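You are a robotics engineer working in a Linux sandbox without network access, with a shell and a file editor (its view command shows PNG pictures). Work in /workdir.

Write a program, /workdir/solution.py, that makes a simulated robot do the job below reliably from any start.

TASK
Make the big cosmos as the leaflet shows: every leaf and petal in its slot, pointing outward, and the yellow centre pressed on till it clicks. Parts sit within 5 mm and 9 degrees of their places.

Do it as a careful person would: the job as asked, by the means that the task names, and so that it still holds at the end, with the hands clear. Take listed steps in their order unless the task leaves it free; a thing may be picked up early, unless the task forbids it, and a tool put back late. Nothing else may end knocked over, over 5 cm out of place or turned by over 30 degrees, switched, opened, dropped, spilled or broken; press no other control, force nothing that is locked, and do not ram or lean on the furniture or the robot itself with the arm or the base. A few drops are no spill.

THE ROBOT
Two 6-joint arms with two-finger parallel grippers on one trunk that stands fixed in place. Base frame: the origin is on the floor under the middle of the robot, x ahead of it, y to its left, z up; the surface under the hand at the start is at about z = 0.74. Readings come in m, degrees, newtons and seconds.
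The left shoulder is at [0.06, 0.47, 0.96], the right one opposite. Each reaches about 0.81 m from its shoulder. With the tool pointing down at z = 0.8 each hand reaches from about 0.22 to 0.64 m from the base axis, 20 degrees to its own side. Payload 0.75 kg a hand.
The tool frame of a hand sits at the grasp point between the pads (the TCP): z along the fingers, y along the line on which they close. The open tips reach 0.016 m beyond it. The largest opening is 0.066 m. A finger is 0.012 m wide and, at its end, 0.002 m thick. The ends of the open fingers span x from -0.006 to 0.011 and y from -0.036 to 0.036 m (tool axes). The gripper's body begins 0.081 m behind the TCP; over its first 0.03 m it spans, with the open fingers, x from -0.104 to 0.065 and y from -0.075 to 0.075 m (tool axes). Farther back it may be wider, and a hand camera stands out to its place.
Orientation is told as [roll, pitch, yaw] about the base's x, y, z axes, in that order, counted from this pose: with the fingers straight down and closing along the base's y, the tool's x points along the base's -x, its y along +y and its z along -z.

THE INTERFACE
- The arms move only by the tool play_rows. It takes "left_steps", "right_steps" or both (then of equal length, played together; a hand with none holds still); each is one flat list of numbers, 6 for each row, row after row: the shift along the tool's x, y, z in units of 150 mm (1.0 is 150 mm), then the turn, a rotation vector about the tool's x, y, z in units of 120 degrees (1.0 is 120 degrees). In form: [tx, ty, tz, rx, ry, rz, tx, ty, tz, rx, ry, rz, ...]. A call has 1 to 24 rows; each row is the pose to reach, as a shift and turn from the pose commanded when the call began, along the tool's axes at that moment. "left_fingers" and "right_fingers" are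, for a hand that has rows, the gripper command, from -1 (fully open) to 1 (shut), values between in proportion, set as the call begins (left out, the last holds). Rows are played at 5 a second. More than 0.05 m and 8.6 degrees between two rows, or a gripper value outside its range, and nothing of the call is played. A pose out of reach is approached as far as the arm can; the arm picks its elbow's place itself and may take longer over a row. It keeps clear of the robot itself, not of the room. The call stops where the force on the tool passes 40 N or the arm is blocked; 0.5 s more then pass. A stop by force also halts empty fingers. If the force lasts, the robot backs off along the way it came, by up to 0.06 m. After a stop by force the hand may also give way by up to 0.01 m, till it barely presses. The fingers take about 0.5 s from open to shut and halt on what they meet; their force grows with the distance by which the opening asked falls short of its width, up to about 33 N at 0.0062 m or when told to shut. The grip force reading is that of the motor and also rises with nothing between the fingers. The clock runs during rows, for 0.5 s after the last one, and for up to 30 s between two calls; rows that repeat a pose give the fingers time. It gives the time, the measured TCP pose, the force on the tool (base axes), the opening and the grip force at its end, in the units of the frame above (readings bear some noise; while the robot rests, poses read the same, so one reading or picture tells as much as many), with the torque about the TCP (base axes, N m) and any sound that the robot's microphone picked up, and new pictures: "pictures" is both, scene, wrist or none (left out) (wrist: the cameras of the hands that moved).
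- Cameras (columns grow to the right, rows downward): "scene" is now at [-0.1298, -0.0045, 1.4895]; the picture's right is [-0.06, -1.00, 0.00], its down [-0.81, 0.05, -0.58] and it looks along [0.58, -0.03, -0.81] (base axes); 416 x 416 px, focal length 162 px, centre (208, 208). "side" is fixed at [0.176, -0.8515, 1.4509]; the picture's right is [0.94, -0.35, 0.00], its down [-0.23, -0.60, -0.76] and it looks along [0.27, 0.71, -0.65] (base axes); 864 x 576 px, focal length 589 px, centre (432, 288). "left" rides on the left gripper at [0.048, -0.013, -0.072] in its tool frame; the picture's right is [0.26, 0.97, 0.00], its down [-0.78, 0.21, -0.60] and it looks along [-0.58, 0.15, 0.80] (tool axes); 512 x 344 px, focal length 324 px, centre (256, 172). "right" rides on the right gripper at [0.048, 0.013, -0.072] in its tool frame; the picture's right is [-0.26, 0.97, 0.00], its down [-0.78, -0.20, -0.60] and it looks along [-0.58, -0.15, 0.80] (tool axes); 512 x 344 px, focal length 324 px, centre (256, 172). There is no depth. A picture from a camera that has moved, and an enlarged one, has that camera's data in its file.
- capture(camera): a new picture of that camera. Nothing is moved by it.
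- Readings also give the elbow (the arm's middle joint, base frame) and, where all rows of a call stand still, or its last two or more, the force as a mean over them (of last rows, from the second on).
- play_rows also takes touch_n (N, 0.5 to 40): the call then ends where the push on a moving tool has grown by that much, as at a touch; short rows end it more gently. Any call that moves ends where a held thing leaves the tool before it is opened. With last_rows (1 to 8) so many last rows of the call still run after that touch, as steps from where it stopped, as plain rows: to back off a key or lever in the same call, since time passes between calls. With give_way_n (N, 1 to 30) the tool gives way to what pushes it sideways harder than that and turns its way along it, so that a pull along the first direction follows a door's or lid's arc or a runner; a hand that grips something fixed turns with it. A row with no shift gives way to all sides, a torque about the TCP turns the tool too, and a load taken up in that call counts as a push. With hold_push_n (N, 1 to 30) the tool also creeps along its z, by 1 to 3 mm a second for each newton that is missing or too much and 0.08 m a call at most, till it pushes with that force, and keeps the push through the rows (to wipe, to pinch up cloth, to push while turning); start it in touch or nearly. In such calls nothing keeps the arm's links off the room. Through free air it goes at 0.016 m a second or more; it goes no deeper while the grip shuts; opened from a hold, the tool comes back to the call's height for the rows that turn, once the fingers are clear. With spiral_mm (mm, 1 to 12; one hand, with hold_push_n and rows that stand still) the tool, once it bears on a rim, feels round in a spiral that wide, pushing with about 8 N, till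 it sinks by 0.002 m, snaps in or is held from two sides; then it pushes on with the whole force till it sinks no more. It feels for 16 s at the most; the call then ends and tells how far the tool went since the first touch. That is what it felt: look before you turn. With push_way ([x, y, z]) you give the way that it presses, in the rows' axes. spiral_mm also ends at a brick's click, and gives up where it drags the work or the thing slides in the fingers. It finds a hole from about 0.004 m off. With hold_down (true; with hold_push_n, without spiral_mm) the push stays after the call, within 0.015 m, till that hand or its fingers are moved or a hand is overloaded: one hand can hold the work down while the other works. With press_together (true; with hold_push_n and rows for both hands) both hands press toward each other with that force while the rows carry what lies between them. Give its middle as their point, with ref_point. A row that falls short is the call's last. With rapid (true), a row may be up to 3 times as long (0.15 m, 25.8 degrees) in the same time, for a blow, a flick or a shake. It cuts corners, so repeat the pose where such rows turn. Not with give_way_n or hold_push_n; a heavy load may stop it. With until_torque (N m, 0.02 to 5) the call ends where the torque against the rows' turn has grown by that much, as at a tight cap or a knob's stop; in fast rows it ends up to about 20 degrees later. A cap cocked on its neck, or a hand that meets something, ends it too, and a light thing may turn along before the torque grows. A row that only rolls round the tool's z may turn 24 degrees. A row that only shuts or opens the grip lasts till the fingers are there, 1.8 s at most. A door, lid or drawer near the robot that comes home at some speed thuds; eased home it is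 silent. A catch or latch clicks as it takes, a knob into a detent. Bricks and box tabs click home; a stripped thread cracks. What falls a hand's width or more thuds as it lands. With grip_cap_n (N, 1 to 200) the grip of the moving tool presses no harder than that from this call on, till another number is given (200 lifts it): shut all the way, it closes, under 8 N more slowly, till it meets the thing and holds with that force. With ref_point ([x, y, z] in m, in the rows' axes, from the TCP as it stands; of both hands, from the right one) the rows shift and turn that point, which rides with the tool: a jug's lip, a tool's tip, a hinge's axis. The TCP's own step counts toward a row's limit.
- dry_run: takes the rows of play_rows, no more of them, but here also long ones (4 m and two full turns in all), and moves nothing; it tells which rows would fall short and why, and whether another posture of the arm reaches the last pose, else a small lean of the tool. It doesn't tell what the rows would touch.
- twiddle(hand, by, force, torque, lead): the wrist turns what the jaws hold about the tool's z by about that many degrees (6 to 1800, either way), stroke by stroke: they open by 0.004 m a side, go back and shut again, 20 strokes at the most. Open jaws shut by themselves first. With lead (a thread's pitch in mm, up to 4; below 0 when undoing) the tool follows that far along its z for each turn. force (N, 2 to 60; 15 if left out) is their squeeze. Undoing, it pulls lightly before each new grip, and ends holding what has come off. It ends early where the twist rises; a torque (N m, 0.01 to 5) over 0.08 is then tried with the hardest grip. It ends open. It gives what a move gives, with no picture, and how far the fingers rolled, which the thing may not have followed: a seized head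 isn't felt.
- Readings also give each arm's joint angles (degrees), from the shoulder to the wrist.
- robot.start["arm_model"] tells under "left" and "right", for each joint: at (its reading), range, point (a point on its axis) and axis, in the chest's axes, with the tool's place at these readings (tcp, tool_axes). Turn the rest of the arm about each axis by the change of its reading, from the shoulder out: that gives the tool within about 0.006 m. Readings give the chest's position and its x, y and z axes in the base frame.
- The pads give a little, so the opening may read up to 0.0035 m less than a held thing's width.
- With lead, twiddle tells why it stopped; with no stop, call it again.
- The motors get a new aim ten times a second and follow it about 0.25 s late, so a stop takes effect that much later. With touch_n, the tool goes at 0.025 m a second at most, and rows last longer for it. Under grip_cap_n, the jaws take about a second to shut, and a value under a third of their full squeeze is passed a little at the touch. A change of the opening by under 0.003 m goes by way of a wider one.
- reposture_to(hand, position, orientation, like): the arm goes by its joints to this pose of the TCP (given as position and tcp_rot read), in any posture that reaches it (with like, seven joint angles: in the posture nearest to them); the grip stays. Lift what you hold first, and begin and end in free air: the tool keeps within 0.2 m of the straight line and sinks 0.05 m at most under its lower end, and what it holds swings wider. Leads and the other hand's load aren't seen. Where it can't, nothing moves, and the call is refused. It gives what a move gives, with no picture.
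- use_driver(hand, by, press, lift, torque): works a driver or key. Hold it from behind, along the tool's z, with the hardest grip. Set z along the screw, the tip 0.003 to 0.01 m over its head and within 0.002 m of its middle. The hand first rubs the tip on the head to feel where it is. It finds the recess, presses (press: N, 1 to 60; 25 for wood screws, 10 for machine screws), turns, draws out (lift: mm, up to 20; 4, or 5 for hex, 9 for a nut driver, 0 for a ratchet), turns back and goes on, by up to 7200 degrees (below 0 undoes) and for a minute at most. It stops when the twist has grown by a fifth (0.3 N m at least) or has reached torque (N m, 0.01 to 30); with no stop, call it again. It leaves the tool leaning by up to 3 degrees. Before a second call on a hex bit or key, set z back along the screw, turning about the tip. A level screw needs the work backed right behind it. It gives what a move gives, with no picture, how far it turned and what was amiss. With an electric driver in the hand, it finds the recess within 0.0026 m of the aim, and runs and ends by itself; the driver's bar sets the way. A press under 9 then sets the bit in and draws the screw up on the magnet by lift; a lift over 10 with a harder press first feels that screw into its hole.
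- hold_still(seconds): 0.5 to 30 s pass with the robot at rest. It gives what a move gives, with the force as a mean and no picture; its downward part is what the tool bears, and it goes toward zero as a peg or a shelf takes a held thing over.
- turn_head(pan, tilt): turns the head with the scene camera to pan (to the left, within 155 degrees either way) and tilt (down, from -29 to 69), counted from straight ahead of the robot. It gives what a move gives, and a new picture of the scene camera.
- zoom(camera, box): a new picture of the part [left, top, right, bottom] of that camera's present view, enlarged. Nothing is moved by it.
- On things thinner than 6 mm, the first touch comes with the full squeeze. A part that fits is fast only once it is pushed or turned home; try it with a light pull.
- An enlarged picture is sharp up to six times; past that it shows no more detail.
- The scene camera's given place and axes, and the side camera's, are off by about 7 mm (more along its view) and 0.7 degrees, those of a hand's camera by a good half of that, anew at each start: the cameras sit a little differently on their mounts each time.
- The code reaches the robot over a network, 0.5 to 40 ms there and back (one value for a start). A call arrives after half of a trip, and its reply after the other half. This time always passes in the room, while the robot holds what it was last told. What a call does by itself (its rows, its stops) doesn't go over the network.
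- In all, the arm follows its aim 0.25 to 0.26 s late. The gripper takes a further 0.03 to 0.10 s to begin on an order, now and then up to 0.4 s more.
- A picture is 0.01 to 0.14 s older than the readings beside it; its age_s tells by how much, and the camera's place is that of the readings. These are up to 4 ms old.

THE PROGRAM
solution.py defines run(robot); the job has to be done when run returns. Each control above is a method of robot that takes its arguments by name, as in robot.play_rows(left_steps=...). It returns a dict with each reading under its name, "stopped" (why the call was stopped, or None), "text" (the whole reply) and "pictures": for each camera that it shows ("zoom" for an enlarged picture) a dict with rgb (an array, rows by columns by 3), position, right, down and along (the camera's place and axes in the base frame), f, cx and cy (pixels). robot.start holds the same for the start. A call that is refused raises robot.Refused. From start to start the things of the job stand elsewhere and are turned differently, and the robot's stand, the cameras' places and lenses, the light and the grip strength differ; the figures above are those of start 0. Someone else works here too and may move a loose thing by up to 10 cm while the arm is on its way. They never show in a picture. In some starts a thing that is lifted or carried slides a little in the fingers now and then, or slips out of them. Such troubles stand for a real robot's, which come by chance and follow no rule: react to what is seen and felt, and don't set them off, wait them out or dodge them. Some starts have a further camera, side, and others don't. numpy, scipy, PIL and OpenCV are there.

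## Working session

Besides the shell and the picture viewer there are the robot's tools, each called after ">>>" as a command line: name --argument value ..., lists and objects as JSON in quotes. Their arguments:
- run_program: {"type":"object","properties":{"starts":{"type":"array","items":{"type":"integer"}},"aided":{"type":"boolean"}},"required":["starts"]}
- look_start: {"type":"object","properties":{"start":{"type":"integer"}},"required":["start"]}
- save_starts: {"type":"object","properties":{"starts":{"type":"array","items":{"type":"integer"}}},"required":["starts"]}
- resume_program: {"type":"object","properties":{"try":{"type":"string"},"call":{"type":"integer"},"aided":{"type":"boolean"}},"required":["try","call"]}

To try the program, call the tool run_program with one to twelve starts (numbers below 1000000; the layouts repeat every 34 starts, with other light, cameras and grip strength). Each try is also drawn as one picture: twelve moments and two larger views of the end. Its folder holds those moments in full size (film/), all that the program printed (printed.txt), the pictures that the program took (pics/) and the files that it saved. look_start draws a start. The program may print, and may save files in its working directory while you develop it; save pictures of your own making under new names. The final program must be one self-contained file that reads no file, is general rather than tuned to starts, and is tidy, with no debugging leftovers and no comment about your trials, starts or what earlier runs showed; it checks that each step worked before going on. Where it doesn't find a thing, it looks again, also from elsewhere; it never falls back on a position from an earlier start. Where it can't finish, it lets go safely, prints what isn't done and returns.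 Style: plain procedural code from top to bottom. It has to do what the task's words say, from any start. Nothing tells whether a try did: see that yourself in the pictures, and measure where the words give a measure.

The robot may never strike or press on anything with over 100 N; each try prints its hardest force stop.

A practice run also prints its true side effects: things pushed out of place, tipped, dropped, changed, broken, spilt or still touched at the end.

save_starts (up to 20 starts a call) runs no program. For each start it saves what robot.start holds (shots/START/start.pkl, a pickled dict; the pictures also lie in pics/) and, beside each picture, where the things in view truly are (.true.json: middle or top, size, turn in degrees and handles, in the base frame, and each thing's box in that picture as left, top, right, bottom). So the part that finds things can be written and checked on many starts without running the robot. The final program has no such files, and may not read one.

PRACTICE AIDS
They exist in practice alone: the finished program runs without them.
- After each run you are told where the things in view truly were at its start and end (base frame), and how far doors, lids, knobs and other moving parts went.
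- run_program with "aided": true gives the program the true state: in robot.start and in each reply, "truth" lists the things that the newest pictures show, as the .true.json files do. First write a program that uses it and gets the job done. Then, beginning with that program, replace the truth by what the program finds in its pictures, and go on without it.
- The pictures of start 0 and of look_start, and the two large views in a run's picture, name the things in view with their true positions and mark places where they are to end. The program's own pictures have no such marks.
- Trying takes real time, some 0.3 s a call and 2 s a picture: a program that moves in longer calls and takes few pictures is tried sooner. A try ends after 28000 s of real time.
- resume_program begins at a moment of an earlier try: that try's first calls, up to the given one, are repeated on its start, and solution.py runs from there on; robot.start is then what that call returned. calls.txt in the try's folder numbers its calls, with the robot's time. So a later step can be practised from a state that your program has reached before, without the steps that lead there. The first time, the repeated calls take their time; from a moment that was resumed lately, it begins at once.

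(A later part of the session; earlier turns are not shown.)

```bash
cd /workdir; cat src/d_motion.py src/e_world.py
```

```text
# ---------------------------------------------------------------- moving the arms

REACH, LOWEST_LIFT = 0.597, 68 * DEG
SAFE_HEIGHT = 0.94
SAG = np.array([0, -0.8, 0.8, 0, -1.2, 0]) * DEG  # how far the aim lies from a joint that only bears its load
DRAG = np.array([0.17, 0.68, 0.47, 0.17, 0.22, 0.25]) * DEG  # how much farther to keep it moving against friction


def told(arm):
    roll, pitch, yaw = np.array(arm.reply[arm.name + "_tcp_rot"]) * DEG
    return shift(*arm.reply[arm.name + "_position"]) @ turn("z", yaw) @ turn("y", pitch) @ turn("x", roll) @ DOWN


def twisted(arm, T, sign=1):
    """The pose T turned about the TCP by what the wrist's joints are off, or back."""
    out = tool_for(arm, joints_for(arm, T) + sign * arm.twist)
    out[..., :3, 3] = T[..., :3, 3]
    return out


def reading(arm):
    return twisted(arm, told(arm))


def opening_of(arm):
    return arm.reply[arm.name + "_opening"]


def make_arm(robot, name):
    """An arm, with its camera's place mended by how the fingers show in its picture."""
    side, picture = 1 if name == "left" else -1, robot.start["pictures"][name]
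    arm = Record(robot=robot, name=name, side=side, shoulder=np.array([0.06, 0.47 * side, 0.96]), reply=robot.start,
                 sag=SAG, twist=np.zeros(6), tuned=False, offset=np.zeros(3), tint=tint_of(picture["rgb"]),
                 kind=None, held=None, met=0.0, stand=None, parked=False, heard="")
    arm.aim = shift(*told(arm)[:3, 3]) @ DOWN
    view = make_view(picture, arm.tint)
    arm.lens = Record(f=view.f, centre=view.centre, size=np.array(view.light.shape[::-1]))
    given = view.T = inv(told(arm)) @ view.T
    view.rgb = np.clip(view.rgb.mean(2), 35, 110)[..., None].repeat(3, 2)
    tool, _ = fit_edges([view], lambda eye: finger_edges(opening_of(arm)), np.eye(4), spread_of(3, 0.3),
                        (9, 8, 5, 3, 1.5, 1, 0.6, 0.6))
    arm.mount = inv(tool) @ given
    return arm


def line(A, B, stride, degrees=6):
    step = gap(A, B)
    count = int(max(norm(step[:3]) / stride, norm(step[3:]) / (degrees * DEG))) + 1
    return list(nudged(A, np.outer(np.arange(1, count + 1) / count, step)))


def find_aim(arm):
    """After the robot has changed the motors' aim by itself, take it to be where the tool rests."""
    arm.aim = tool_for(arm, joints_for(arm, told(arm)) + arm.sag * (not arm.reply["stopped"]))


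def play(arm, aims, opening=None, **touch):
    """Aim the motors at these poses in turn. Any stop is trouble, unless a touch is asked for."""
    fingers = {} if opening is None else {arm.name + "_fingers": float(np.clip(1 - opening / 0.033, -1, 1))}
    arm.parked = False
    while aims:
        aims = [row for A, B in zip([arm.aim, *aims], aims) for row in line(A, B, 0.049, 8.5)]
        rows = [gap(np.eye(4), inv(arm.aim) @ T) / np.repeat([0.15, 120 * DEG], 3) for T in aims[:24]]
        arm.reply = arm.robot.play_rows(**{arm.name + "_steps": np.ravel(rows).tolist()}, **fingers, **touch)
        arm.aim, aims = aims[len(rows) - 1], aims[24:]
        arm.heard += "".join(text for text in arm.reply["text"].splitlines() if text.startswith("heard"))
        if arm.reply["stopped"] or "out of reach" in arm.reply["text"]:
            find_aim(arm)
        if arm.reply["stopped"] and not touch:
            raise Trouble(f"the {arm.name} arm was stopped: {arm.reply['stopped']}")


def grip(arm, opening):
    play(arm, [arm.aim] * 2, opening)
    return opening_of(arm)


def drive(arm, path, gain=0.0, opening=None, **touch):
    """Take the joints through these angles against sag and friction, and learn that share of what they miss."""
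    start = joints_for(arm, told(arm))
    moving = (abs(path - start) > 0.07 * DEG).any(0)
    path = np.where(moving, path, start)
    steps = np.diff([start, *path], axis=0)
    if abs(steps).max() > 1 or abs(path[-1, [3, 5]]).max() > 173 * DEG:
        raise Trouble(f"the {arm.name} wrist can't turn that far")
    play(arm, list(tool_for(arm, path + arm.sag + DRAG * np.sign(steps))), opening, **touch)
    if gain and "out of reach" not in arm.reply["text"]:
        sag = arm.sag + gain * (path[-1] - joints_for(arm, told(arm)))
        arm.sag = np.clip(sag, SAG - DEG, SAG + DEG)
        arm.aim = tool_for(arm, joints_for(arm, arm.aim) + arm.sag - sag)  # the rest is no sag but a drifted aim


def within_reach(arm, T):
    """What the motors must read for the pose T, leaned about the fingertips as far as the arm's reach asks for."""
    T = twisted(arm, T, -1)
    for _ in range(5):
        wrist = wrist_of(arm, T)
        axis = np.cross(T[:3, 2], wrist / norm(wrist))
        bend = max(np.arctan2(norm(wrist[:2]), wrist[2]) - BEND - LOWEST_LIFT, 0)
        excess = np.clip(norm(wrist) - min(REACH, (UPPER + FORE) * np.cos(bend)), 0, 0.012)
        T = nudged(T @ shift(*PAD), np.r_[0, 0, 0, axis * excess / 0.217 / max(axis @ axis, 0.1)]) @ shift(*-PAD)
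    return T


def glide(arm, T, gain=0.0, stride=0.02, opening=None, **touch):
    """Go straight to T. Gives how far off the fingertips are."""
    drive(arm, joints_for(arm, np.array(line(told(arm), within_reach(arm, T), stride))), gain, opening, **touch)
    return norm((reading(arm) - T)[:3] @ np.r_[PAD, 1])


def relax(arm):
    """Stop pressing, without moving."""
    drive(arm, joints_for(arm, told(arm))[None])


def sink_onto(arm, point, target, beyond):
    """Take a point of the tool through a target just under it, and that far beyond.

    The large joints move only in jerks, so the wrist takes aim first and then the shoulder alone moves.
    """
    for _ in range(6):
        q = joints_for(arm, told(arm))
        places = carry(twisted(arm, tool_for(arm, q + 1e-4 * np.eye(6)[[1, 3, 4]])), point[None])[:, 0]
        here = carry(twisted(arm, tool_for(arm, q)), point[None])[0]
        slopes = (places - here).T / 1e-4
        shoulder, roll, bend = np.clip(np.linalg.solve(slopes, target - here), -4 * DEG, 4 * DEG)
        if norm(slopes[:, 1:] @ [roll, bend]) < 0.6 * MM:
            break
        drive(arm, q + [[0, 0, 0, roll, bend, -roll * np.cos(q[4])]], 0.5)
    step = np.eye(6)[1] * (shoulder - beyond / slopes[2, 0])
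    drive(arm, joints_for(arm, told(arm)) + np.outer([0.5, 1], step))


def unflip(arm):
    """Bring a wrist that has flipped over back to its usual posture, high above the table."""
    play(arm, [raised(arm.aim, max(1.1 - arm.aim[2, 3], 0))])
    waist = float(joints_for(arm, told(arm))[0])
    place = arm.shoulder + [0.35 * np.cos(waist), 0.35 * np.sin(waist), 0.14]
    arm.reply = arm.robot.reposture_to(hand=arm.name, position=place.tolist(), orientation=[0, 0, waist / DEG],
                                       like=[-arm.side * waist / DEG, 10, 0, 70, 0, 100, 0])
    find_aim(arm)


def travel(arm, T, height=SAFE_HEIGHT, opening=None):
    """Go up, across with the hand and its load above that height, and gently down to T."""
    if arm.reply[arm.name + "_joint angles"][5] < 2:
        unflip(arm)
    ends = np.stack([told(arm), within_reach(arm, T)])
    wrists, q = wrist_of(arm, ends), joints_for(arm, ends)
    share = np.linspace(0, 1, 120)[:, None]
    waist, radius, z = (np.c_[q[:, 0], norm(wrists[:, :2]), wrists[:, 2]].T @ np.c_[1 - share, share].T)
    last = (1 - share) * q[0, 3:] + share * q[1, 3:]

    def poses(waist, radius, z, last):
        radius = np.minimum(radius, np.sqrt(max(REACH, *norm(wrists)) ** 2 - z ** 2))
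        return tool_at(arm, np.c_[radius * np.cos(waist), radius * np.sin(waist), z], last)

    points = np.vstack([HAND, box((3,), (-36, 36), (17,))] + ([carry(arm.held, BODY[arm.kind])] if arm.kind else []))
    lowest = carry(poses(waist, radius, z, last), points)[..., 2].min(1)
    high = poses(waist, radius, z + np.maximum(height - lowest, 0), last)
    rows = [ends[0]]
    for leg, stride in ((high[:1], 0.042), (high, 0.042), (ends[1:], 0.024)):
        for pose, following in zip(leg, [*leg[1:], None]):
            step = None if following is None else gap(rows[-1], following)
            if step is None or norm(step[:3]) > 0.04 or norm(step[3:]) > 7.8 * DEG:
                rows += line(rows[-1], pose, stride, 8) if norm(gap(rows[-1], pose)) > 1e-4 else []
    last_row = rows.pop()
    rows += [nudged(last_row, 0.2 * gap(last_row, rows[-1])), last_row] if rows else [last_row]
    drive(arm, joints_for(arm, np.array(rows)), 0.7, opening)
    if norm((told(arm) - ends[1])[:3, 3]) > 0.04:
        raise Trouble(f"the {arm.name} arm did not get where it was sent")


def look(arm, point=None, half=None):
    """A view from the hand's camera, enlarged to show that far (half) round a point if one is given."""
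    if point is None:
        picture = arm.robot.capture(camera=arm.name)["pictures"][arm.name]
    else:
        camera, size = Record(T=reading(arm) @ arm.mount, **vars(arm.lens)), arm.lens.size / 2
        reach = size * np.clip(half * camera.f / norm(point - camera.T[:3, 3]) / size[1], 1 / 6, 1)
        middle = np.clip(project(camera, point), reach, 2 * size - reach)
        frame = np.r_[middle - reach, middle + reach].tolist()
        picture = arm.robot.zoom(camera=arm.name, box=frame)["pictures"]["zoom"]
    view = make_view(picture, arm.tint)
    view.tool = reading(arm)
    view.T = view.tool @ arm.mount
    fingers = [carry(view.tool, (FINGER + [0, opening_of(arm) / 2, 0]) * [1, side, 1]) for side in (1, -1)]
    return hide(view, fingers, int(view.f / 130))


def park(arm):
    if not arm.parked:
        travel(arm, shift(*arm.shoulder) @ turn("z", 40 * DEG * arm.side) @ shift(0.3, 0, 0.03) @ DOWN)
        arm.parked = True


# ---------------------------------------------------------------- a map of the table

CELL, CORNER = 4 * MM, np.array([0.1, -0.92])
CELLS = CORNER + CELL * np.moveaxis(np.mgrid[:220, :460], 0, -1)
BARE, RACK, OTHER, VOID = range(4)
BEAM_X, BEAM_H = 0.16, 0.18  # the robot's own beam that carries its arms


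def at_cells(image, points):
    index = np.clip(np.rint((points[..., :2] - CORNER) / CELL).astype(int), 0, np.array(image.shape) - 1)
    return image[index[..., 0], index[..., 1]]


def piled(heights, pieces):
    """The map of heights with these convex pieces added."""
    layer = np.zeros_like(heights)
    for piece in sorted(pieces, key=lambda piece: piece[:, 2].max()):
        corners = np.rint((piece[:, 1::-1] - CORNER[::-1]) / CELL).astype("i4")
        cv2.fillConvexPoly(layer, cv2.convexHull(corners), float(piece[:, 2].max()))
    return np.maximum(heights, layer)


def widened(heights, cells):
    return cv2.dilate(heights, cv2.getStructuringElement(cv2.MORPH_ELLIPSE, (2 * cells + 1,) * 2))


def bulk(cells):
    """For each cell, the share of its surroundings that is neither bare table nor rack."""
    return ndimage.uniform_filter((cells > RACK).astype("f4"), 25)


def label_cells(view, before):
    """What stands on each cell, the job's things aside. Hidden cells stay as before, or are like their neighbours."""
    def from_above(image, z, outside):
        return sample(image.astype("f4"), project(view, np.dstack([CELLS, z + 0 * CELLS[..., 0]])), outside) > 0.5

    table = np.maximum(colour(view, "grey") * (1 - colour(view, "small")), colour(view, "cream"))
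    labels = np.argmax([table, colour(view, "wood"), 0.4 + 0 * table], 0)
    nearest = ndimage.distance_transform_edt(view.clear < 0.5, (4, 1), return_distances=False, return_indices=True)
    labels = labels[tuple(nearest)]
    other = from_above(ndimage.uniform_filter((labels == OTHER).astype("f4"), 11) > 0.55, TABLE, 1)
    blobs = ndimage.label(ndimage.binary_dilation(other, iterations=2))[0]
    other |= ndimage.binary_closing(other & (blobs == blobs[-1, 0]) & (CELLS[..., 0] > 0.55), np.ones((25, 25)))
    cells = np.where(from_above(labels == RACK, TABLE, 0) & from_above(labels == RACK, TABLE + RACK_H, 0), RACK, BARE)
    cells[other] = OTHER
    begun = np.cumsum(from_above((labels == BARE) & (view.light > -0.6), TABLE, 0), 0) > 1
    cells[np.arange(len(cells))[:, None] < ndimage.median_filter(begun.argmax(0), 75) - 1] = VOID
    if before is not None:
        seen = from_above(view.clear, TABLE, 1) & from_above(view.clear, TABLE + RACK_H, 1)
        cells = np.where(seen | (before == OTHER) & (bulk(before) < 0.3), cells, before)
    return cells


def heights_of(cells):
    """Racks have a known height. Other things may rise like a leaning sign, as high as their shadow allows."""
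    row = np.arange(len(cells))[:, None]
    front = row - np.maximum.accumulate(np.where(cells == OTHER, 0, row))
    back = np.minimum.accumulate(np.where(cells == OTHER, 999, row)[::-1])[::-1] - row
    other = np.minimum(0.01 + CELL * np.minimum(1.9 * front, 1.2 * back), 0.22)
    beam = CELLS[..., 0] < BEAM_X
    return (TABLE + np.select([beam, cells == RACK, cells == OTHER], [BEAM_H, RACK_H, other])).astype("f4")


# ---------------------------------------------------------------- taking stock

SURE, SEEN_CLOSELY = 0.68, 1.1  # scores of a part: beyond doubt, and as a hand's camera has shown it


def scene_view(job):
    """The work area from the head, stitched from four enlarged pictures."""
    if job.boxes is None:
        lens = make_view(job.robot.turn_head(pan=0, tilt=job.tilt)["pictures"]["scene"], 0)
        top, bottom = project(lens, np.array([[0.9, 0, TABLE], [0.24, 0, TABLE]]))[:, 1].astype(int).tolist()
        middle = lens.light.shape[1] // 2
        size = min(bottom - top, middle // 2)
        job.boxes = [[middle + k * size, bottom - size, middle + (k + 1) * size, bottom] for k in range(-2, 2)]
    tiles = [job.robot.zoom(camera="scene", box=part)["pictures"]["zoom"] for part in job.boxes]
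    strips = [tile["rgb"].astype("f4") + 1 for tile in tiles]
    gains = np.cumprod([1] + [np.median(a[:, -2:] / b[:, :2]) for a, b in zip(strips, strips[1:])])
    rgb = np.hstack([strip * gain / gains[2] for strip, gain in zip(strips, gains)])
    return make_view({**tiles[0], "rgb": rgb}, tint_of(np.hstack(strips[1:3])[:, strips[0].shape[1] // 2:]))


def stand_pieces(stand, filled):
    return [carry(stand, piece) for piece in (STEM, DISC)] + seated_pieces(stand, filled)


def middle_of(kind, T):
    return carry(T, MIDDLE[kind][None])[..., 0, :]


def place_of(part):
    return middle_of(part.kind, part.pose)


def same_part(a, b):
    return a.kind == b.kind and norm(place_of(a) - place_of(b)) < 0.024


def belief(job, part):
    """A part's score, less something for each time that it could not be taken."""
    return part.score - 0.06 * sum(same_part(pick.part, part) for pick in job.failed)


def sure_parts(job, kind):
    return [part for part in job.parts if part.kind == kind and part.score > SURE]


def wanted(job, kind):
    """How many parts of this kind should still lie about."""
    return int((~job.filled[kind]).sum()) - sum(arm.kind == kind for arm in job.arms)


def tones(view):
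    return np.dstack([view.red, view.blue, view.light / 3])


def without_backdrop(view, backdrop):
    """The view with no part's colour where it shows just what it did when no part was there."""
    same = cv2.erode((abs(tones(view) - backdrop).max(2) < 0.06).astype("f4"), np.ones((3, 3)))
    colours = {name: colour(view, name) * (1 - same) for name in (*SLOTS, *STALK.values())}
    return Record(**{**vars(view), "colours": {**view.colours, **colours}, "masked": {}})


def check_slots(job, view, stand):
    """Note the parts that plainly no longer show in their slots. Only the topmost can be put in again."""
    for k, kind in enumerate(ORDER[:-1]):
        later = {other: filled & (other in ORDER[k + 1:]) for other, filled in job.filled.items()}
        bare = hide(view, (stand_pieces if kind == "leaf" else seated_pieces)(stand, later))
        seats = stand @ SEATS[kind] @ SLUMP
        shown = np.max([share(bare, name, seats, INSIDE[kind]) for name in ORDER[k:]], 0)
        job.lost[kind] = (shown < 0.2) & (in_sight(bare, carry(seats, INSIDE[kind])).mean(1) > 0.4) & job.filled[kind]
        if not any(filled.any() for filled in later.values()):
            job.filled[kind] &= ~job.lost[kind]


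def take_stock(job, view):
    """Find the stand, the loose parts and all else in a view of the whole work area."""
    stand, score = find_stand(view, job.filled)
    if job.stand is not None:
        still, still_score = track_stand(view, job.stand, job.filled, 4)
        stand, score = (still, still_score) if still_score > score - 0.05 else (stand, score)
    if score < 0.5:
        job.boxes, job.tilt, job.backdrop = None, RANDOM.uniform(42, 58), np.nan
        raise Trouble("the stand is not in sight")
    stand = fit_stand([view], stand, job.filled, spread_of(4, 1.5), (2, 1.2, 0.8))[0]
    job.stand = shift(*cast(view, project(view, stand[None, :3, 3]), TABLE + STAND_H)[0]) @ turn("z", heading(stand))
    check_slots(job, view, stand)
    view, parts, job.hints = hide(view, stand_pieces(stand, job.filled), 3), [], []
    fresh = without_backdrop(view, job.backdrop)
    for kind in SLOTS:
        found = [Record(kind=kind, pose=T, score=score) for T, score in find_parts(fresh, kind, wanted(job, kind) + 2)]
        known = [part for part in job.parts if part.kind == kind and (
                 part.score >= SEEN_CLOSELY or in_sight(view, carry(part.pose, INSIDE[kind])).mean() < 0.6)]
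        for part in found:
            part.score = belief(job, part)
        parts += best_parts(job, kind, found + known)
        job.hints += [part for part in found + known if 0.4 < part.score <= SURE]
    view = hide(view, [carry(stand, BASE)] + [piece for p in parts for piece in pieces_at(p.kind, p.pose)], 4)
    if sum(part.score > SURE for part in parts) == sum(wanted(job, kind) for kind in SLOTS):
        job.backdrop = np.where(np.isnan(job.backdrop) & (view.clear[..., None] > 0.5), tones(view), job.backdrop)
    job.parts, job.cells = parts, label_cells(view, job.cells)
    job.fixed = heights_of(job.cells)
    for part in parts:
        part.pose = settled(job, part.kind, part.pose, view.T[:3, 3])


def settled(job, kind, T, eye):
    """The pose T slid along the line of sight till the part rests on the table or a rack, or stands in a slot."""
    ray = (T[:3, 3] - eye) / (T[2, 3] - eye[2])
    in_slot = nudged(T, ray * (TABLE + RACK_H - DEPTH - T[2, 3]))
    if kind != "centre" and T[2, 2] > np.cos(12 * DEG) and at_cells(job.cells, in_slot[:3, 3]) == RACK:
        return in_slot
    poses = nudged(T, np.outer(np.arange(-40, 41) * MM, ray))
    points = carry(poses, BODY[kind])
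    floor = TABLE + RACK_H * at_cells(ndimage.binary_erosion(job.cells == RACK, iterations=2), points)
    return poses[((points[..., 2] - floor).min(1) > 0).argmax()]


def best_parts(job, kind, candidates):
    """The likeliest of these, without doubles."""
    chosen = []
    for part in sorted(candidates, key=lambda part: -part.score):
        if part.kind == kind and part.score > 0.4 and not any(same_part(other, part) for other in chosen):
            chosen.append(part)
    return chosen[:wanted(job, kind)]
```

```bash
cd /workdir; cat src/f_plan.py
```

```text
# ---------------------------------------------------------------- ways to hold a part

def grip_pose(lean, x, z, flipped=0):
    """The tool with its fingertips at (x, 0, z) of a part, leaning toward the part's x. Degrees and mm."""
    return (shift(np.asarray(x) * MM, 0, np.asarray(z) * MM) @ turn("y", np.asarray(lean) * DEG)
            @ turn("z", np.pi * np.asarray(flipped)) @ DOWN @ shift(*-PAD))


def grips_for(kind):
    """Tool poses in the part's frame, with the opening to come with and a cost for the less sure ones."""
    def add(poses, opening, cost):
        grips.extend(zip(poses, np.broadcast_to(opening, len(poses)), np.broadcast_to(cost, len(poses))))

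    grips = []
    if kind == "centre":
        about, lean = grid(SPINS, (25, 12, 0, -12, -24, -35, -43, -52))
        add(turn("z", about) @ grip_pose(lean, -4 * np.sin(lean * DEG), 4), 0.056, abs(lean) / 150)
    else:
        lean, flipped = grid((0, -7, -14, -24, -34, -48, -62, -78, -95, -115, -140, -165, -190, -215, -240), (0, 1))
        x = np.interp(lean, (-250, -180, -90, -60, -35, -12, 0), (-3, 0, 3.5, 1, -1.5, -2.5, -5.5))
        z = np.interp(lean, (-250, -180, -90, -35, -12, 0), (10, 16, 18, 20, 20, 18))
        add(grip_pose(lean, x, z, flipped), np.where(lean > -10, 0.036, 0.026),
            np.interp(lean, (-48, -34, -14, -7, 0), (0.1, 0, 0, 0.2, 0.5)) + 0.1 * flipped)
        # a part that lies on its side is taken across its tab, or by the blade's upper rim
        lean, flipped = grid((-120, -90, -60, 60, 90, 120), (0, 1))
        add(turn("z", np.pi / 2) @ grip_pose(lean, -np.sign(lean), 9, flipped), 0.02, 0.5)
        x, y, z = RIMS[kind][RIMS[kind][:, 1].argmax()]
        lean, flipped, side = grid((-25, 0, 25), (0, 1), (1, -1))
        add(shift(x, 0, z - 2 * MM) @ turn("y", -np.arctan(BLADES[kind][0])) @ turn("x", side * np.pi / 2)
            @ grip_pose(lean, 0, y / MM - 17, flipped), 0.032, 0.3)
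    if kind == "leaf":
        add(grip_pose((5, 12, 20), 33, 37, 1), 0.056, 0)
    poses, opening, cost = (np.array(column) for column in zip(*grips))
    return Record(poses=poses, opening=opening, cost=cost)


SPINS = np.arange(0, 360, 30) * DEG
GRIPS = {kind: grips_for(kind) for kind in SLOTS}
LEAF_LOOK = 0.034  # a held leaf hides its slot unless it is this far out


def fit_to_insert(kind, G):
    """Whether a part can be put into its slot with the tool at G in the part's frame."""
    x, y, z = np.moveaxis((G @ shift(*PAD))[..., :3, 3], -1, 0) / MM
    lean = np.arctan2(-G[..., 0, 2], -G[..., 2, 2]) / DEG
    if kind == "centre":
        return (G[..., 2, 2] < -np.cos(30 * DEG)) & (z > -1) & (z < 10)
    if kind == "leaf":
        return (G[..., 1, 1] < -0.97) & (lean > -8) & (lean < 30) & (x > 22)
    return (G[..., 1, 1] > 0.97) & (lean > -43) & (lean < -3) & (z > DEPTH / MM + 1.5) & (z < 27) & (abs(x + 2) < 6)


# ---------------------------------------------------------------- what the arms can take

def ground_of(job, stand=None, filled=None, without=None):
    """Heights of all on the table, fine and widened, and of the flower. The stand counts only if its pose is given."""
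    fine = piled(job.fixed, [piece for part in job.parts if part is not without
                             for piece in pieces_at(part.kind, part.pose)])
    flower = 0 * fine
    if stand is not None:
        flower = piled(flower, stand_pieces(raised(stand, 0.008), job.filled if filled is None else filled))
        fine = np.maximum(piled(fine, [carry(stand, BASE)]), widened(flower, 2))
    return Record(fine=fine, wide=widened(fine, 3), flower=flower)


def clearance(heights, points):
    return (points[..., 2] - at_cells(heights, points)).min(-1)


def strain(arm, ground, T, opening=0.026, reach=0.595):
    """How hard each of these tool poses is to take, from 0 up; infinite where it can't be."""
    shape, T = T.shape[:-2], T.reshape(-1, 4, 4)
    opening = np.broadcast_to(opening, shape).reshape(-1, 1, 1)
    length = norm(wrist_of(arm, T))
    cost = np.full(len(T), np.inf)
    ok = np.flatnonzero((length < reach) & (length > 0.24) & (T[:, 2, 2] < -0.3))
    play_room = np.zeros(len(T))
    play_room[ok] = joint_room(arm, T[ok])
    ok = np.flatnonzero(play_room > 0)
    for ok in np.array_split(ok, len(ok) // 5000 + 1):
        tips = mirrored(FINGERTIP) + np.repeat([[0, 0.5, 0], [0, -0.5, 0]], len(FINGERTIP), 0) * opening[ok]
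        tips = carry(T[ok], tips)
        room = np.minimum(clearance(ground.fine, tips) + 8 * MM, clearance(ground.wide, carry(T[ok], HAND)) - 3 * MM)
        effort = (0.4 * np.clip(1 - room / 0.012, 0, 1) + 0.15 * (1 + T[ok, 2, 2])
                  + 0.3 * np.clip(1 - np.minimum((reach - length[ok]) / 0.045, play_room[ok] / 0.16), 0, 1) ** 2)
        cost[ok] = np.where((room > 0) & (tips[..., 2] > TABLE - 2 * MM).all(-1), effort, np.inf)
    return cost.reshape(shape)


def insert_strain(arm, ground, kind, seats, grips):
    """The strain for each seat and each grip."""
    cost = np.max([strain(arm, ground, seats[..., None, :, :] @ shift(out, 0, 0.012) @ grips, reach=0.588)
                   for out in ((0, LEAF_LOOK) if kind == "leaf" else (0,))], 0)
    free = clearance(ground.fine, carry(seats, BODY[kind])) > 3 * MM
    return np.where(fit_to_insert(kind, grips) & free[..., None], cost, np.inf)


def slot_costs(job, kind, stands):
    """For each arm, each place of the stand, each empty slot and each grip, the strain of putting a part in."""
    usable, ground = fit_to_insert(kind, GRIPS[kind].poses), ground_of(job)
    seats = stands[..., None, :, :] @ SEATS[kind][~job.filled[kind]]
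    costs = np.full((2, *seats.shape[:-2], len(usable)), np.inf, "f4")
    costs[..., usable] = [insert_strain(arm, ground, kind, seats, GRIPS[kind].poses[usable]) for arm in job.arms]
    if kind == "centre":  # it may be turned at will
        return np.tile(costs.reshape(*costs.shape[:-1], len(SPINS), -1).min(-2), len(SPINS))
    return costs


def viewing_pose(job, arm, point, like, distance):
    """A tool pose, turned much like the given one, from which the hand's camera has a free view of the point."""
    about, lean, off = grid(np.arange(0, 360, 15), (-35, -20, -5, 10, 25), (20, 28, 38))
    poses = turn("z", about * DEG) @ turn("y", lean * DEG) @ DOWN
    rays = (poses @ turn("y", -off * DEG))[:, :3, 2]
    poses[:, :3, 3] = point - distance * rays - poses[:, :3, :3] @ arm.mount[:3, 3]
    ground = ground_of(job, job.stand)
    sight = clearance(ground.wide, point - rays[:, None] * np.linspace(0.07, distance, 15)[:, None])
    costs = (strain(arm, ground, raised(poses, -0.015), 0.066) + 1.5 * rays[:, 2] + 2 * (sight < 0)
             + 0.2 * norm(joints_for(arm, poses)[:, 3:] - joints_for(arm, like)[3:]) + abs(off - 28) / 100)
    if np.isfinite(costs.min()):
        return poses[costs.argmin()]
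    if distance > 0.5:
        raise Trouble("there is no place to look from")
    return viewing_pose(job, arm, point, like, distance + 0.05)


# ---------------------------------------------------------------- places to set a part down

def free_spots(job, kind, ground):
    """Poses in which a part can lie safely on the table or a rack, clear of all else."""
    x, y, yaw = grid(np.arange(0.3, 0.66, 0.025), np.arange(-0.5, 0.5, 0.025),
                     np.arange(0, 360, 360 if kind == "centre" else 30) * DEG)
    poses = shift(x, y) @ turn("z", yaw)
    level = np.select([ndimage.binary_erosion(job.cells == label, iterations=4) for label in (BARE, RACK)],
                      [TABLE, TABLE + RACK_H], np.nan)
    level[ndimage.binary_dilation(job.cells == VOID, iterations=10)] = np.nan
    span = 0.0 if kind == "centre" else norm(RIMS[kind][-1])
    near, far = (at_cells(level, (poses @ shift(along))[:, :3, 3]) for along in (0, span))
    ok = np.isfinite(near + far) & (far == near if kind == "leaf" else far >= near)
    tilt = LYING[kind] - np.arcsin((far - near)[ok] / (span or 1))
    poses = shift(0, 0, near[ok] + HALF_X * np.sin(tilt)) @ poses[ok] @ turn("y", tilt)
    loose = np.where(ground.wide > widened(job.fixed, 3) + MM, ground.wide, 0)
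    points = carry(poses, BODY[kind])
    return poses[(clearance(ground.fine, points) > -5 * MM) & (clearance(loose, points) > 0.2)]


def releases_for(kind):
    """Poses to let a part go in, in the frame of the spot where it is to lie, and how unsure each is.

    The first ones have it lie or tip over its blade's end. From the others it drops and rolls, to lie as it may.
    """
    if kind == "centre":
        poses, risk = turn("z", SPINS[::3]), np.zeros(4)
    else:
        more, tip = np.array([0, 20 * DEG, 72 * DEG - LYING[kind], 82 * DEG - LYING[kind]]), shift(*RIMS[kind][-1])
        poses, risk = tip @ turn("y", more) @ inv(tip), np.array([0, 0.2, 0.5, 0.7]) * (1 + (kind == "leaf"))
    roll, tilt, height = grid(np.arange(-180, 180, 15), np.arange(-180, 180, 20), (0, 0.02, 0.04))
    rolled = nudged(turn("y", LYING[kind]), np.c_[np.zeros((len(roll), 3)), roll, tilt, 0 * roll] * DEG)
    return Record(poses=np.concatenate([poses, turn("y", -LYING[kind]) @ on_ground(kind, rolled, height)]),
                  risk=np.r_[risk, 1.5 + np.hypot(roll / 25, tilt / 50) + height / 0.03])


def release_risks(kind, G):
    """The risk of each release with the tool at G in the part's frame; infinite if the table is in the hand's way."""
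    tools = turn("y", LYING[kind]) @ RELEASES[kind].poses @ G
    return np.where((tools[:, 2, 2] < -0.33) & (carry(tools, HAND)[..., 2].min(1) > 0), RELEASES[kind].risk, np.inf)


RELEASES = {kind: releases_for(kind) for kind in SLOTS}
LEAST_RISKS = {kind: np.array([release_risks(kind, G).min() for G in GRIPS[kind].poses]) for kind in SLOTS}


def route_for(job, kind):
    """What it takes to get a part into the stand: for each arm and grip, and from each free spot.

    It counts on the stand being at its goal. Setting a part down costs 1.
    """
    stand, grips = job.stand if job.goal is None else job.goal, GRIPS[kind]
    ground, later = ground_of(job, job.stand), ground_of(job, stand, with_crown(job))
    spots = free_spots(job, kind, later)
    spots = spots[~in_the_way(ndimage.minimum_filter(swept(job, stand), 7), carry(spots, BODY[kind]))]
    direct = slot_costs(job, kind, stand).min(1)
    if kind != phase_of(job):
        direct = np.minimum(direct, np.where(fit_to_insert(kind, grips.poses), 1.2, np.inf))
    take = np.array([strain(arm, later, spots[:, None] @ grips.poses, grips.opening) + grips.cost
                     for arm in job.arms])
    put = np.array([np.min([strain(arm, ground, spots[:, None] @ (release @ grips.poses)) + risk
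                            for release, risk in zip(RELEASES[kind].poses[:4], RELEASES[kind].risk)], 0)
                    for arm in job.arms])
    put = np.minimum(put, put.min(2, keepdims=True) + np.maximum(LEAST_RISKS[kind], 2) + 0.5)
    onward = direct
    for _ in range(4):
        value = (take + onward[:, None]).min((0, 2))
        aside = 1 + (put + value[:, None]).min(1, initial=np.inf)
        onward = np.minimum(direct, aside)
    return Record(direct=direct, aside=aside, spots=spots, value=value)


def choose_spot(job, arm):
    """Where to let go of the held part so that it is easiest to go on with: that pose, the spot, and the risk."""
    route, ground, G = route_for(job, arm.kind), ground_of(job, job.stand), inv(arm.held)
    room = at_cells(ndimage.distance_transform_edt(job.cells <= RACK) * CELL, middle_of(arm.kind, route.spots))
    tight = np.clip(1 - room / 0.13, 0, 1)
    risks, value, least, choice = release_risks(arm.kind, G), np.minimum(route.value, 9), np.inf, None
    for way in risks.argsort():
        if risks[way] + value.min(initial=np.inf) >= least:
            break
        poses = route.spots @ RELEASES[arm.kind].poses[way]
        costs = strain(arm, ground, poses @ G) + value + risks[way] + min(risks[way], 2) * tight
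        costs[clearance(widened(ground.flower, 2), carry(poses, BODY[arm.kind])) < 0] = np.inf
        if costs.min() < least:
            least, choice = costs.min(), (poses[costs.argmin()], route.spots[costs.argmin()], risks[way])
    if choice is None:
        raise Trouble("there is no room to set the part down")
    return choice


def choose_seat(job, arm):
    """The slot for the held part: of those within easy reach the hardest, and none over a part still to be taken."""
    kind, index = arm.kind, np.flatnonzero(~job.filled[arm.kind])
    spins = turn("z", np.arange(0, 360, 15 if kind == "centre" else 360) * DEG)
    seats = (job.stand @ SEATS[kind][index])[:, None] @ spins
    costs = insert_strain(arm, ground_of(job), kind, seats, inv(arm.held)[None])[..., 0]
    if kind != "centre":
        ways = np.isfinite(slot_costs(job, kind, job.stand)).sum((0, 2))
        costs += (0.08 * ways + 0.3 * job.misses[kind][index])[:, None]
        for part in job.parts:
            costs += 0.5 * (norm((seats @ shift(0.06))[..., :2, 3] - part.pose[:2, 3]) < 0.12)
    if not np.isfinite(costs).any():
        return None
    slot, spin = np.unravel_index(costs.argmin(), costs.shape)
    return index[slot], spins[spin]


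# ---------------------------------------------------------------- which part next, and how

def pick_options(job, part, ground):
    """Tool poses in the part's frame for each grip, square to it or askew, and each arm's cost for them."""
    grips = GRIPS[part.kind]
    if part.kind == "centre":
        yaw = roll = np.zeros(1)
    elif part.pose[2, 2] > np.cos(10 * DEG):
        yaw, roll = grid((0, -8, 8), (0,))
    else:
        yaw, roll = grid((0, -12, 12, -25, 25, -38, 38), (0, -10, 10, -20, 20, -30, 30))
    square = part.pose @ grips.poses
    about = shift(*(square @ shift(*PAD))[:, :3, 3].T) @ turn("z", heading(square))
    poses = about @ (turn("z", yaw * DEG) @ turn("x", roll * DEG))[:, None] @ inv(about) @ square
    opening = np.minimum(grips.opening + 0.3 * MM * (abs(yaw) + abs(roll))[:, None], 0.066)
    askew = (abs(yaw) + 1.3 * abs(roll))[:, None]
    cost = grips.cost + askew / 100 + (askew / 40) ** 2 + np.where((grips.opening > 0.05) & (askew > 16), np.inf, 0)
    if clearance(ground.flower, carry(part.pose, BODY[part.kind])) < 0:  # lifting it would pull out what is above
        cost += np.inf
    costs = np.array([strain(arm, ground, poses, opening) + cost for arm in job.arms])
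    return inv(part.pose) @ poses, opening, costs + failures(job, part)[:, None]


def choose_pick(job, parts, onward):
    """The best way to take one of these parts, where onward(kind) tells what each arm and grip costs thereafter."""
    picks = []
    for part in parts:
        poses, opening, costs = pick_options(job, part, ground_of(job, job.stand, without=part))
        costs = costs + onward(part.kind)[:, None] + 1 - part.score
        side, askew, grip = np.unravel_index(costs.argmin(), costs.shape)
        picks.append(Record(part=part, arm=job.arms[side], grip=grip, pose=poses[askew, grip],
                            opening=opening[askew, grip], cost=costs.min()))
    return min((pick for pick in picks if np.isfinite(pick.cost)), key=lambda pick: pick.cost, default=None)


def failures(job, part):
    """A cost for each arm and grip that has already failed on this part."""
    costs = np.zeros((2, len(GRIPS[part.kind].cost)))
    for pick in job.failed:
        if same_part(pick.part, part):
            costs += 0.3
            costs[int(pick.arm.side < 0), pick.grip] += 0.5
    return costs


def phase_of(job):
    return next((kind for kind in SLOTS if not job.filled[kind].all()), None)


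def with_crown(job):
    """The slots that will be filled while the present kind of part is being taken."""
    return {kind: filled | (kind == "large" == phase_of(job)) for kind, filled in job.filled.items()}


def hemmed_in(job, part, stand):
    """Whether a part can't be taken with ease once the stand is there and has its large petals."""
    if phase_of(job) == "leaf" or norm(part.pose[:2, 3] - stand[:2, 3]) > 0.3:
        return False
    now, later = (pick_options(job, part, ground)[2].min() for ground in
                  (ground_of(job, without=part), ground_of(job, stand, with_crown(job), part)))
    return later > max(now + 0.3, 0.8)


# ---------------------------------------------------------------- where the stand is best worked on

def stand_points(filled):
    return np.vstack([rings((82, -123), count=24)] + [carry(SEATS[kind][filled[kind]], BODY[kind][8::2]).reshape(-1, 3)
                                                      for kind in ("leaf", "large")]) - [0, 0, 3 * MM]


def crowding(job, places):
    """How far the stand's base at these places comes too near to a rack, the table's edge or anything fixed."""
    return np.maximum(BASE_R + 0.025 - CELL * at_cells(ndimage.distance_transform_edt(job.cells == BARE), places), 0)


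def slide_path(job, goals):
    """The stand's poses along a way to each of these goals, which bends where it has to."""
    along, bends = np.linspace(0, 1, 17)[1:, None], np.array([0, 0.4, -0.4, 0.9, -0.9, 1.5, -1.5])
    way = (goals - job.stand)[..., None, None, :2, 3]
    ways = way * along + way[..., ::-1] * [1, -1] * bends[:, None, None] * along * (1 - along)
    best = ((crowding(job, job.stand[:2, 3] + ways) ** 2).sum(-1) + 2e-4 * abs(bends)).argmin(-1)
    way = np.take_along_axis(ways, best[..., None, None, None], -3)[..., 0, :, :]
    yaw = (heading(goals) - heading(job.stand) + np.pi) % (2 * np.pi) - np.pi
    return shift(way[..., 0], way[..., 1]) @ job.stand @ turn("z", yaw[..., None] * along[:, 0])


def swept(job, goal):
    """For each cell, how high a thing may be there if the stand is to slide to the goal."""
    ceiling = np.full_like(job.fixed, 9)
    if goal is not job.stand:
        path = slide_path(job, goal)
        leaves = (path[:, None] @ SEATS["leaf"][job.filled["leaf"]]).reshape(-1, 4, 4)
        ceiling[piled(0 * job.fixed, carry(leaves, BODY["leaf"])) > 0] = TABLE + 0.04
        ceiling[piled(0 * job.fixed, carry(path, rings((84, 0)))) > 0] = 0
    return ceiling


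def in_the_way(ceiling, points):
    return (points[..., 2] > at_cells(ceiling, points)).any(-1)


def stand_grips(job, goal):
    """The best arm and tool pose, in the stand's frame, for sliding it by its boss to the goal."""
    about, lean = grid(np.arange(0, 360, 10), (30, 15, 0, -12, -25, -35, -45, -55))
    grips = turn("z", about * DEG) @ grip_pose(lean, -4 * np.sin(lean * DEG), 5)
    alone = piled(np.zeros_like(job.fixed), seated_pieces(job.stand, job.filled))
    fits = clearance(alone, carry(job.stand @ grips, np.vstack([HAND, mirrored(FINGERTIP + [0, 0.013, 0])]))) > 0
    poses = np.concatenate([job.stand[None], slide_path(job, goal)])[:, None] @ grips
    ground = ground_of(job)
    costs = np.array([np.where(fits & (abs(np.diff(joints_for(arm, poses), axis=0)) < 1).all((0, 2)),
                               strain(arm, ground, poses).max(0), np.inf) for arm in job.arms])
    side, grip = np.unravel_index(costs.argmin(), costs.shape)
    return (job.arms[side], grips[grip]) if np.isfinite(costs.min()) else None


def grip_costs(job, part):
    """For each arm and grip, about what it takes to have the part held so, if need be by way of the table."""
    costs = pick_options(job, part, ground_of(job, without=part))[2].min(1)
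    best = costs.min(1, keepdims=True)
    return np.minimum(np.minimum(costs, 3), np.minimum(best + 1.2, best[::-1] + 1.8)).astype("f4")


def phase_cost(job, kind, goals):
    """For each place of the stand, about how many extra moves the parts of this kind would take.

    The next part counts in full, the others less, since the stand can be moved again for them.
    """
    slots, rows, total = slot_costs(job, kind, goals), np.arange(len(goals)), 0
    grips = [grip_costs(job, part)[:, None, None] for part in sure_parts(job, kind)] or [0]
    pairs = np.stack([(slots + costs).min((0, 3)) for costs in grips], 1)
    for most in [6] + [0.9] * (min(pairs.shape[1:]) - 1):
        part, slot = np.unravel_index(pairs.reshape(-1, len(grips) * pairs.shape[2]).argmin(1), pairs.shape[1:])
        total += np.minimum(pairs[rows, part, slot], most)
        pairs[rows, part] = pairs[rows, :, slot] = np.inf
    return total


def goal_costs(job, goals, stuck):
    """For each place of the stand, about how many extra moves the rest of the job would take from there."""
    now = phase_of(job)
    points = carry(slide_path(job, goals), stand_points(job.filled))
    brink = at_cells(ndimage.distance_transform_edt(job.cells != VOID) * CELL, goals[:, :3, 3])
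    costs = 1.5 * np.clip(1 - brink / 0.17, 0, 1)
    for dead_end in job.dead_ends:
        away = (goals - dead_end)[:, :2]
        costs += 4 * np.clip(1 - norm(away[..., 3]) / 0.1 - norm(away[..., 0]) / 2, 0, 1)
    for part, is_stuck in zip(job.parts, stuck):
        shape = widened(piled(0 * job.fixed, pieces_at(part.kind, part.pose)), 1)
        blocks = (clearance(shape, points).min(1) < 0) & (norm(goals - job.stand).sum(-1) > 0)
        distance = norm(goals[:, :2, 3] - part.pose[:2, 3])
        if is_stuck:
            costs += 8 * blocks + (6 if part.kind == now else 2) * np.clip((0.24 - distance) / 0.1, 0, 1)
        else:
            costs += blocks | (distance < (0.11 if now == "leaf" or part.kind == "large" else 0.18))
    kinds = [kind for kind in SLOTS if not job.filled[kind].all()]
    return costs + sum(weight * phase_cost(job, kind, goals) for kind, weight in zip(kinds, (1, 0.15)))


def choose_goal(job, must_move):
    """Where to slide the stand for the parts now due; None if it may as well stay."""
    def room_for(goals):
        return clearance(np.where(job.cells == VOID, TABLE + 0.01, job.fixed - 5 * MM),
                         carry(slide_path(job, goals)[:, 2:], stand_points(job.filled))).min(1)

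    stuck = [np.isinf(pick_options(job, part, ground_of(job, job.stand, without=part))[2].min()) for part in job.parts]
    goals, costs = job.stand[None], goal_costs(job, job.stand[None], stuck) + 9 * must_move
    around = nudged(job.stand, [-0.09, 0, 0])
    for count, spread in ((5000, spread_of((170, 150, 0), (0, 0, 180))), (400, spread_of((20, 20, 0), (0, 0, 25)))):
        tries = nudged(around, RANDOM.uniform(-spread, spread, (count, 6)))
        tries = tries[in_batches(room_for, tries, 300) > 0]
        way = (tries - job.stand)[:, :2]
        effort = 0.7 + 2 * norm(way[..., 3]) + 0.1 * norm(way[..., 0]) + 25 * crowding(job, tries[:, :2, 3])
        goals = np.concatenate([goals, tries])
        costs = np.r_[costs, effort + in_batches(lambda some: goal_costs(job, some, stuck), tries, 300)]
        best = next(k for k in costs.argsort() if k == 0 or stand_grips(job, goals[k]))
        if best == 0:
            return None
        around = goals[best]
    return around


# ---------------------------------------------------------------- the next step

def next_pick(job):
    """The part to take next: first those in the way, then those that are due. None if the stand is to be moved."""
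    def onward(kind):
        if (kind, job.goal is None) not in known:
            route = route_for(job, kind)
            due = kind == now and job.goal is None
            known[kind, job.goal is None] = np.minimum(route.direct, route.aside) if due else route.aside
        return known[kind, job.goal is None]

    known, now, pick = {}, phase_of(job), None
    if job.goal is None:
        pick = choose_pick(job, sure_parts(job, now), onward)
        job.dead_ends += [job.stand] * (pick is None)
        if pick is None or job.may_slide and (pick.cost > 1 or not job.filled[now].any()):
            job.goal, job.may_slide = choose_goal(job, pick is None), False
        if pick is None and job.goal is None:
            raise Trouble(f"no {now} part can be taken as things stand")
    stand = job.stand if job.goal is None else job.goal
    ceiling = swept(job, stand)
    blocking = [part for part in job.parts if in_the_way(ceiling, carry(part.pose, BODY[part.kind]))]
    first = choose_pick(job, blocking + [part for part in job.parts if hemmed_in(job, part, stand)], onward)
    if first is None and blocking:
        job.dead_ends, job.goal = job.dead_ends + [job.goal], None
        raise Trouble("a part blocks the stand's way")
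    return first or (pick if job.goal is None else None)
```

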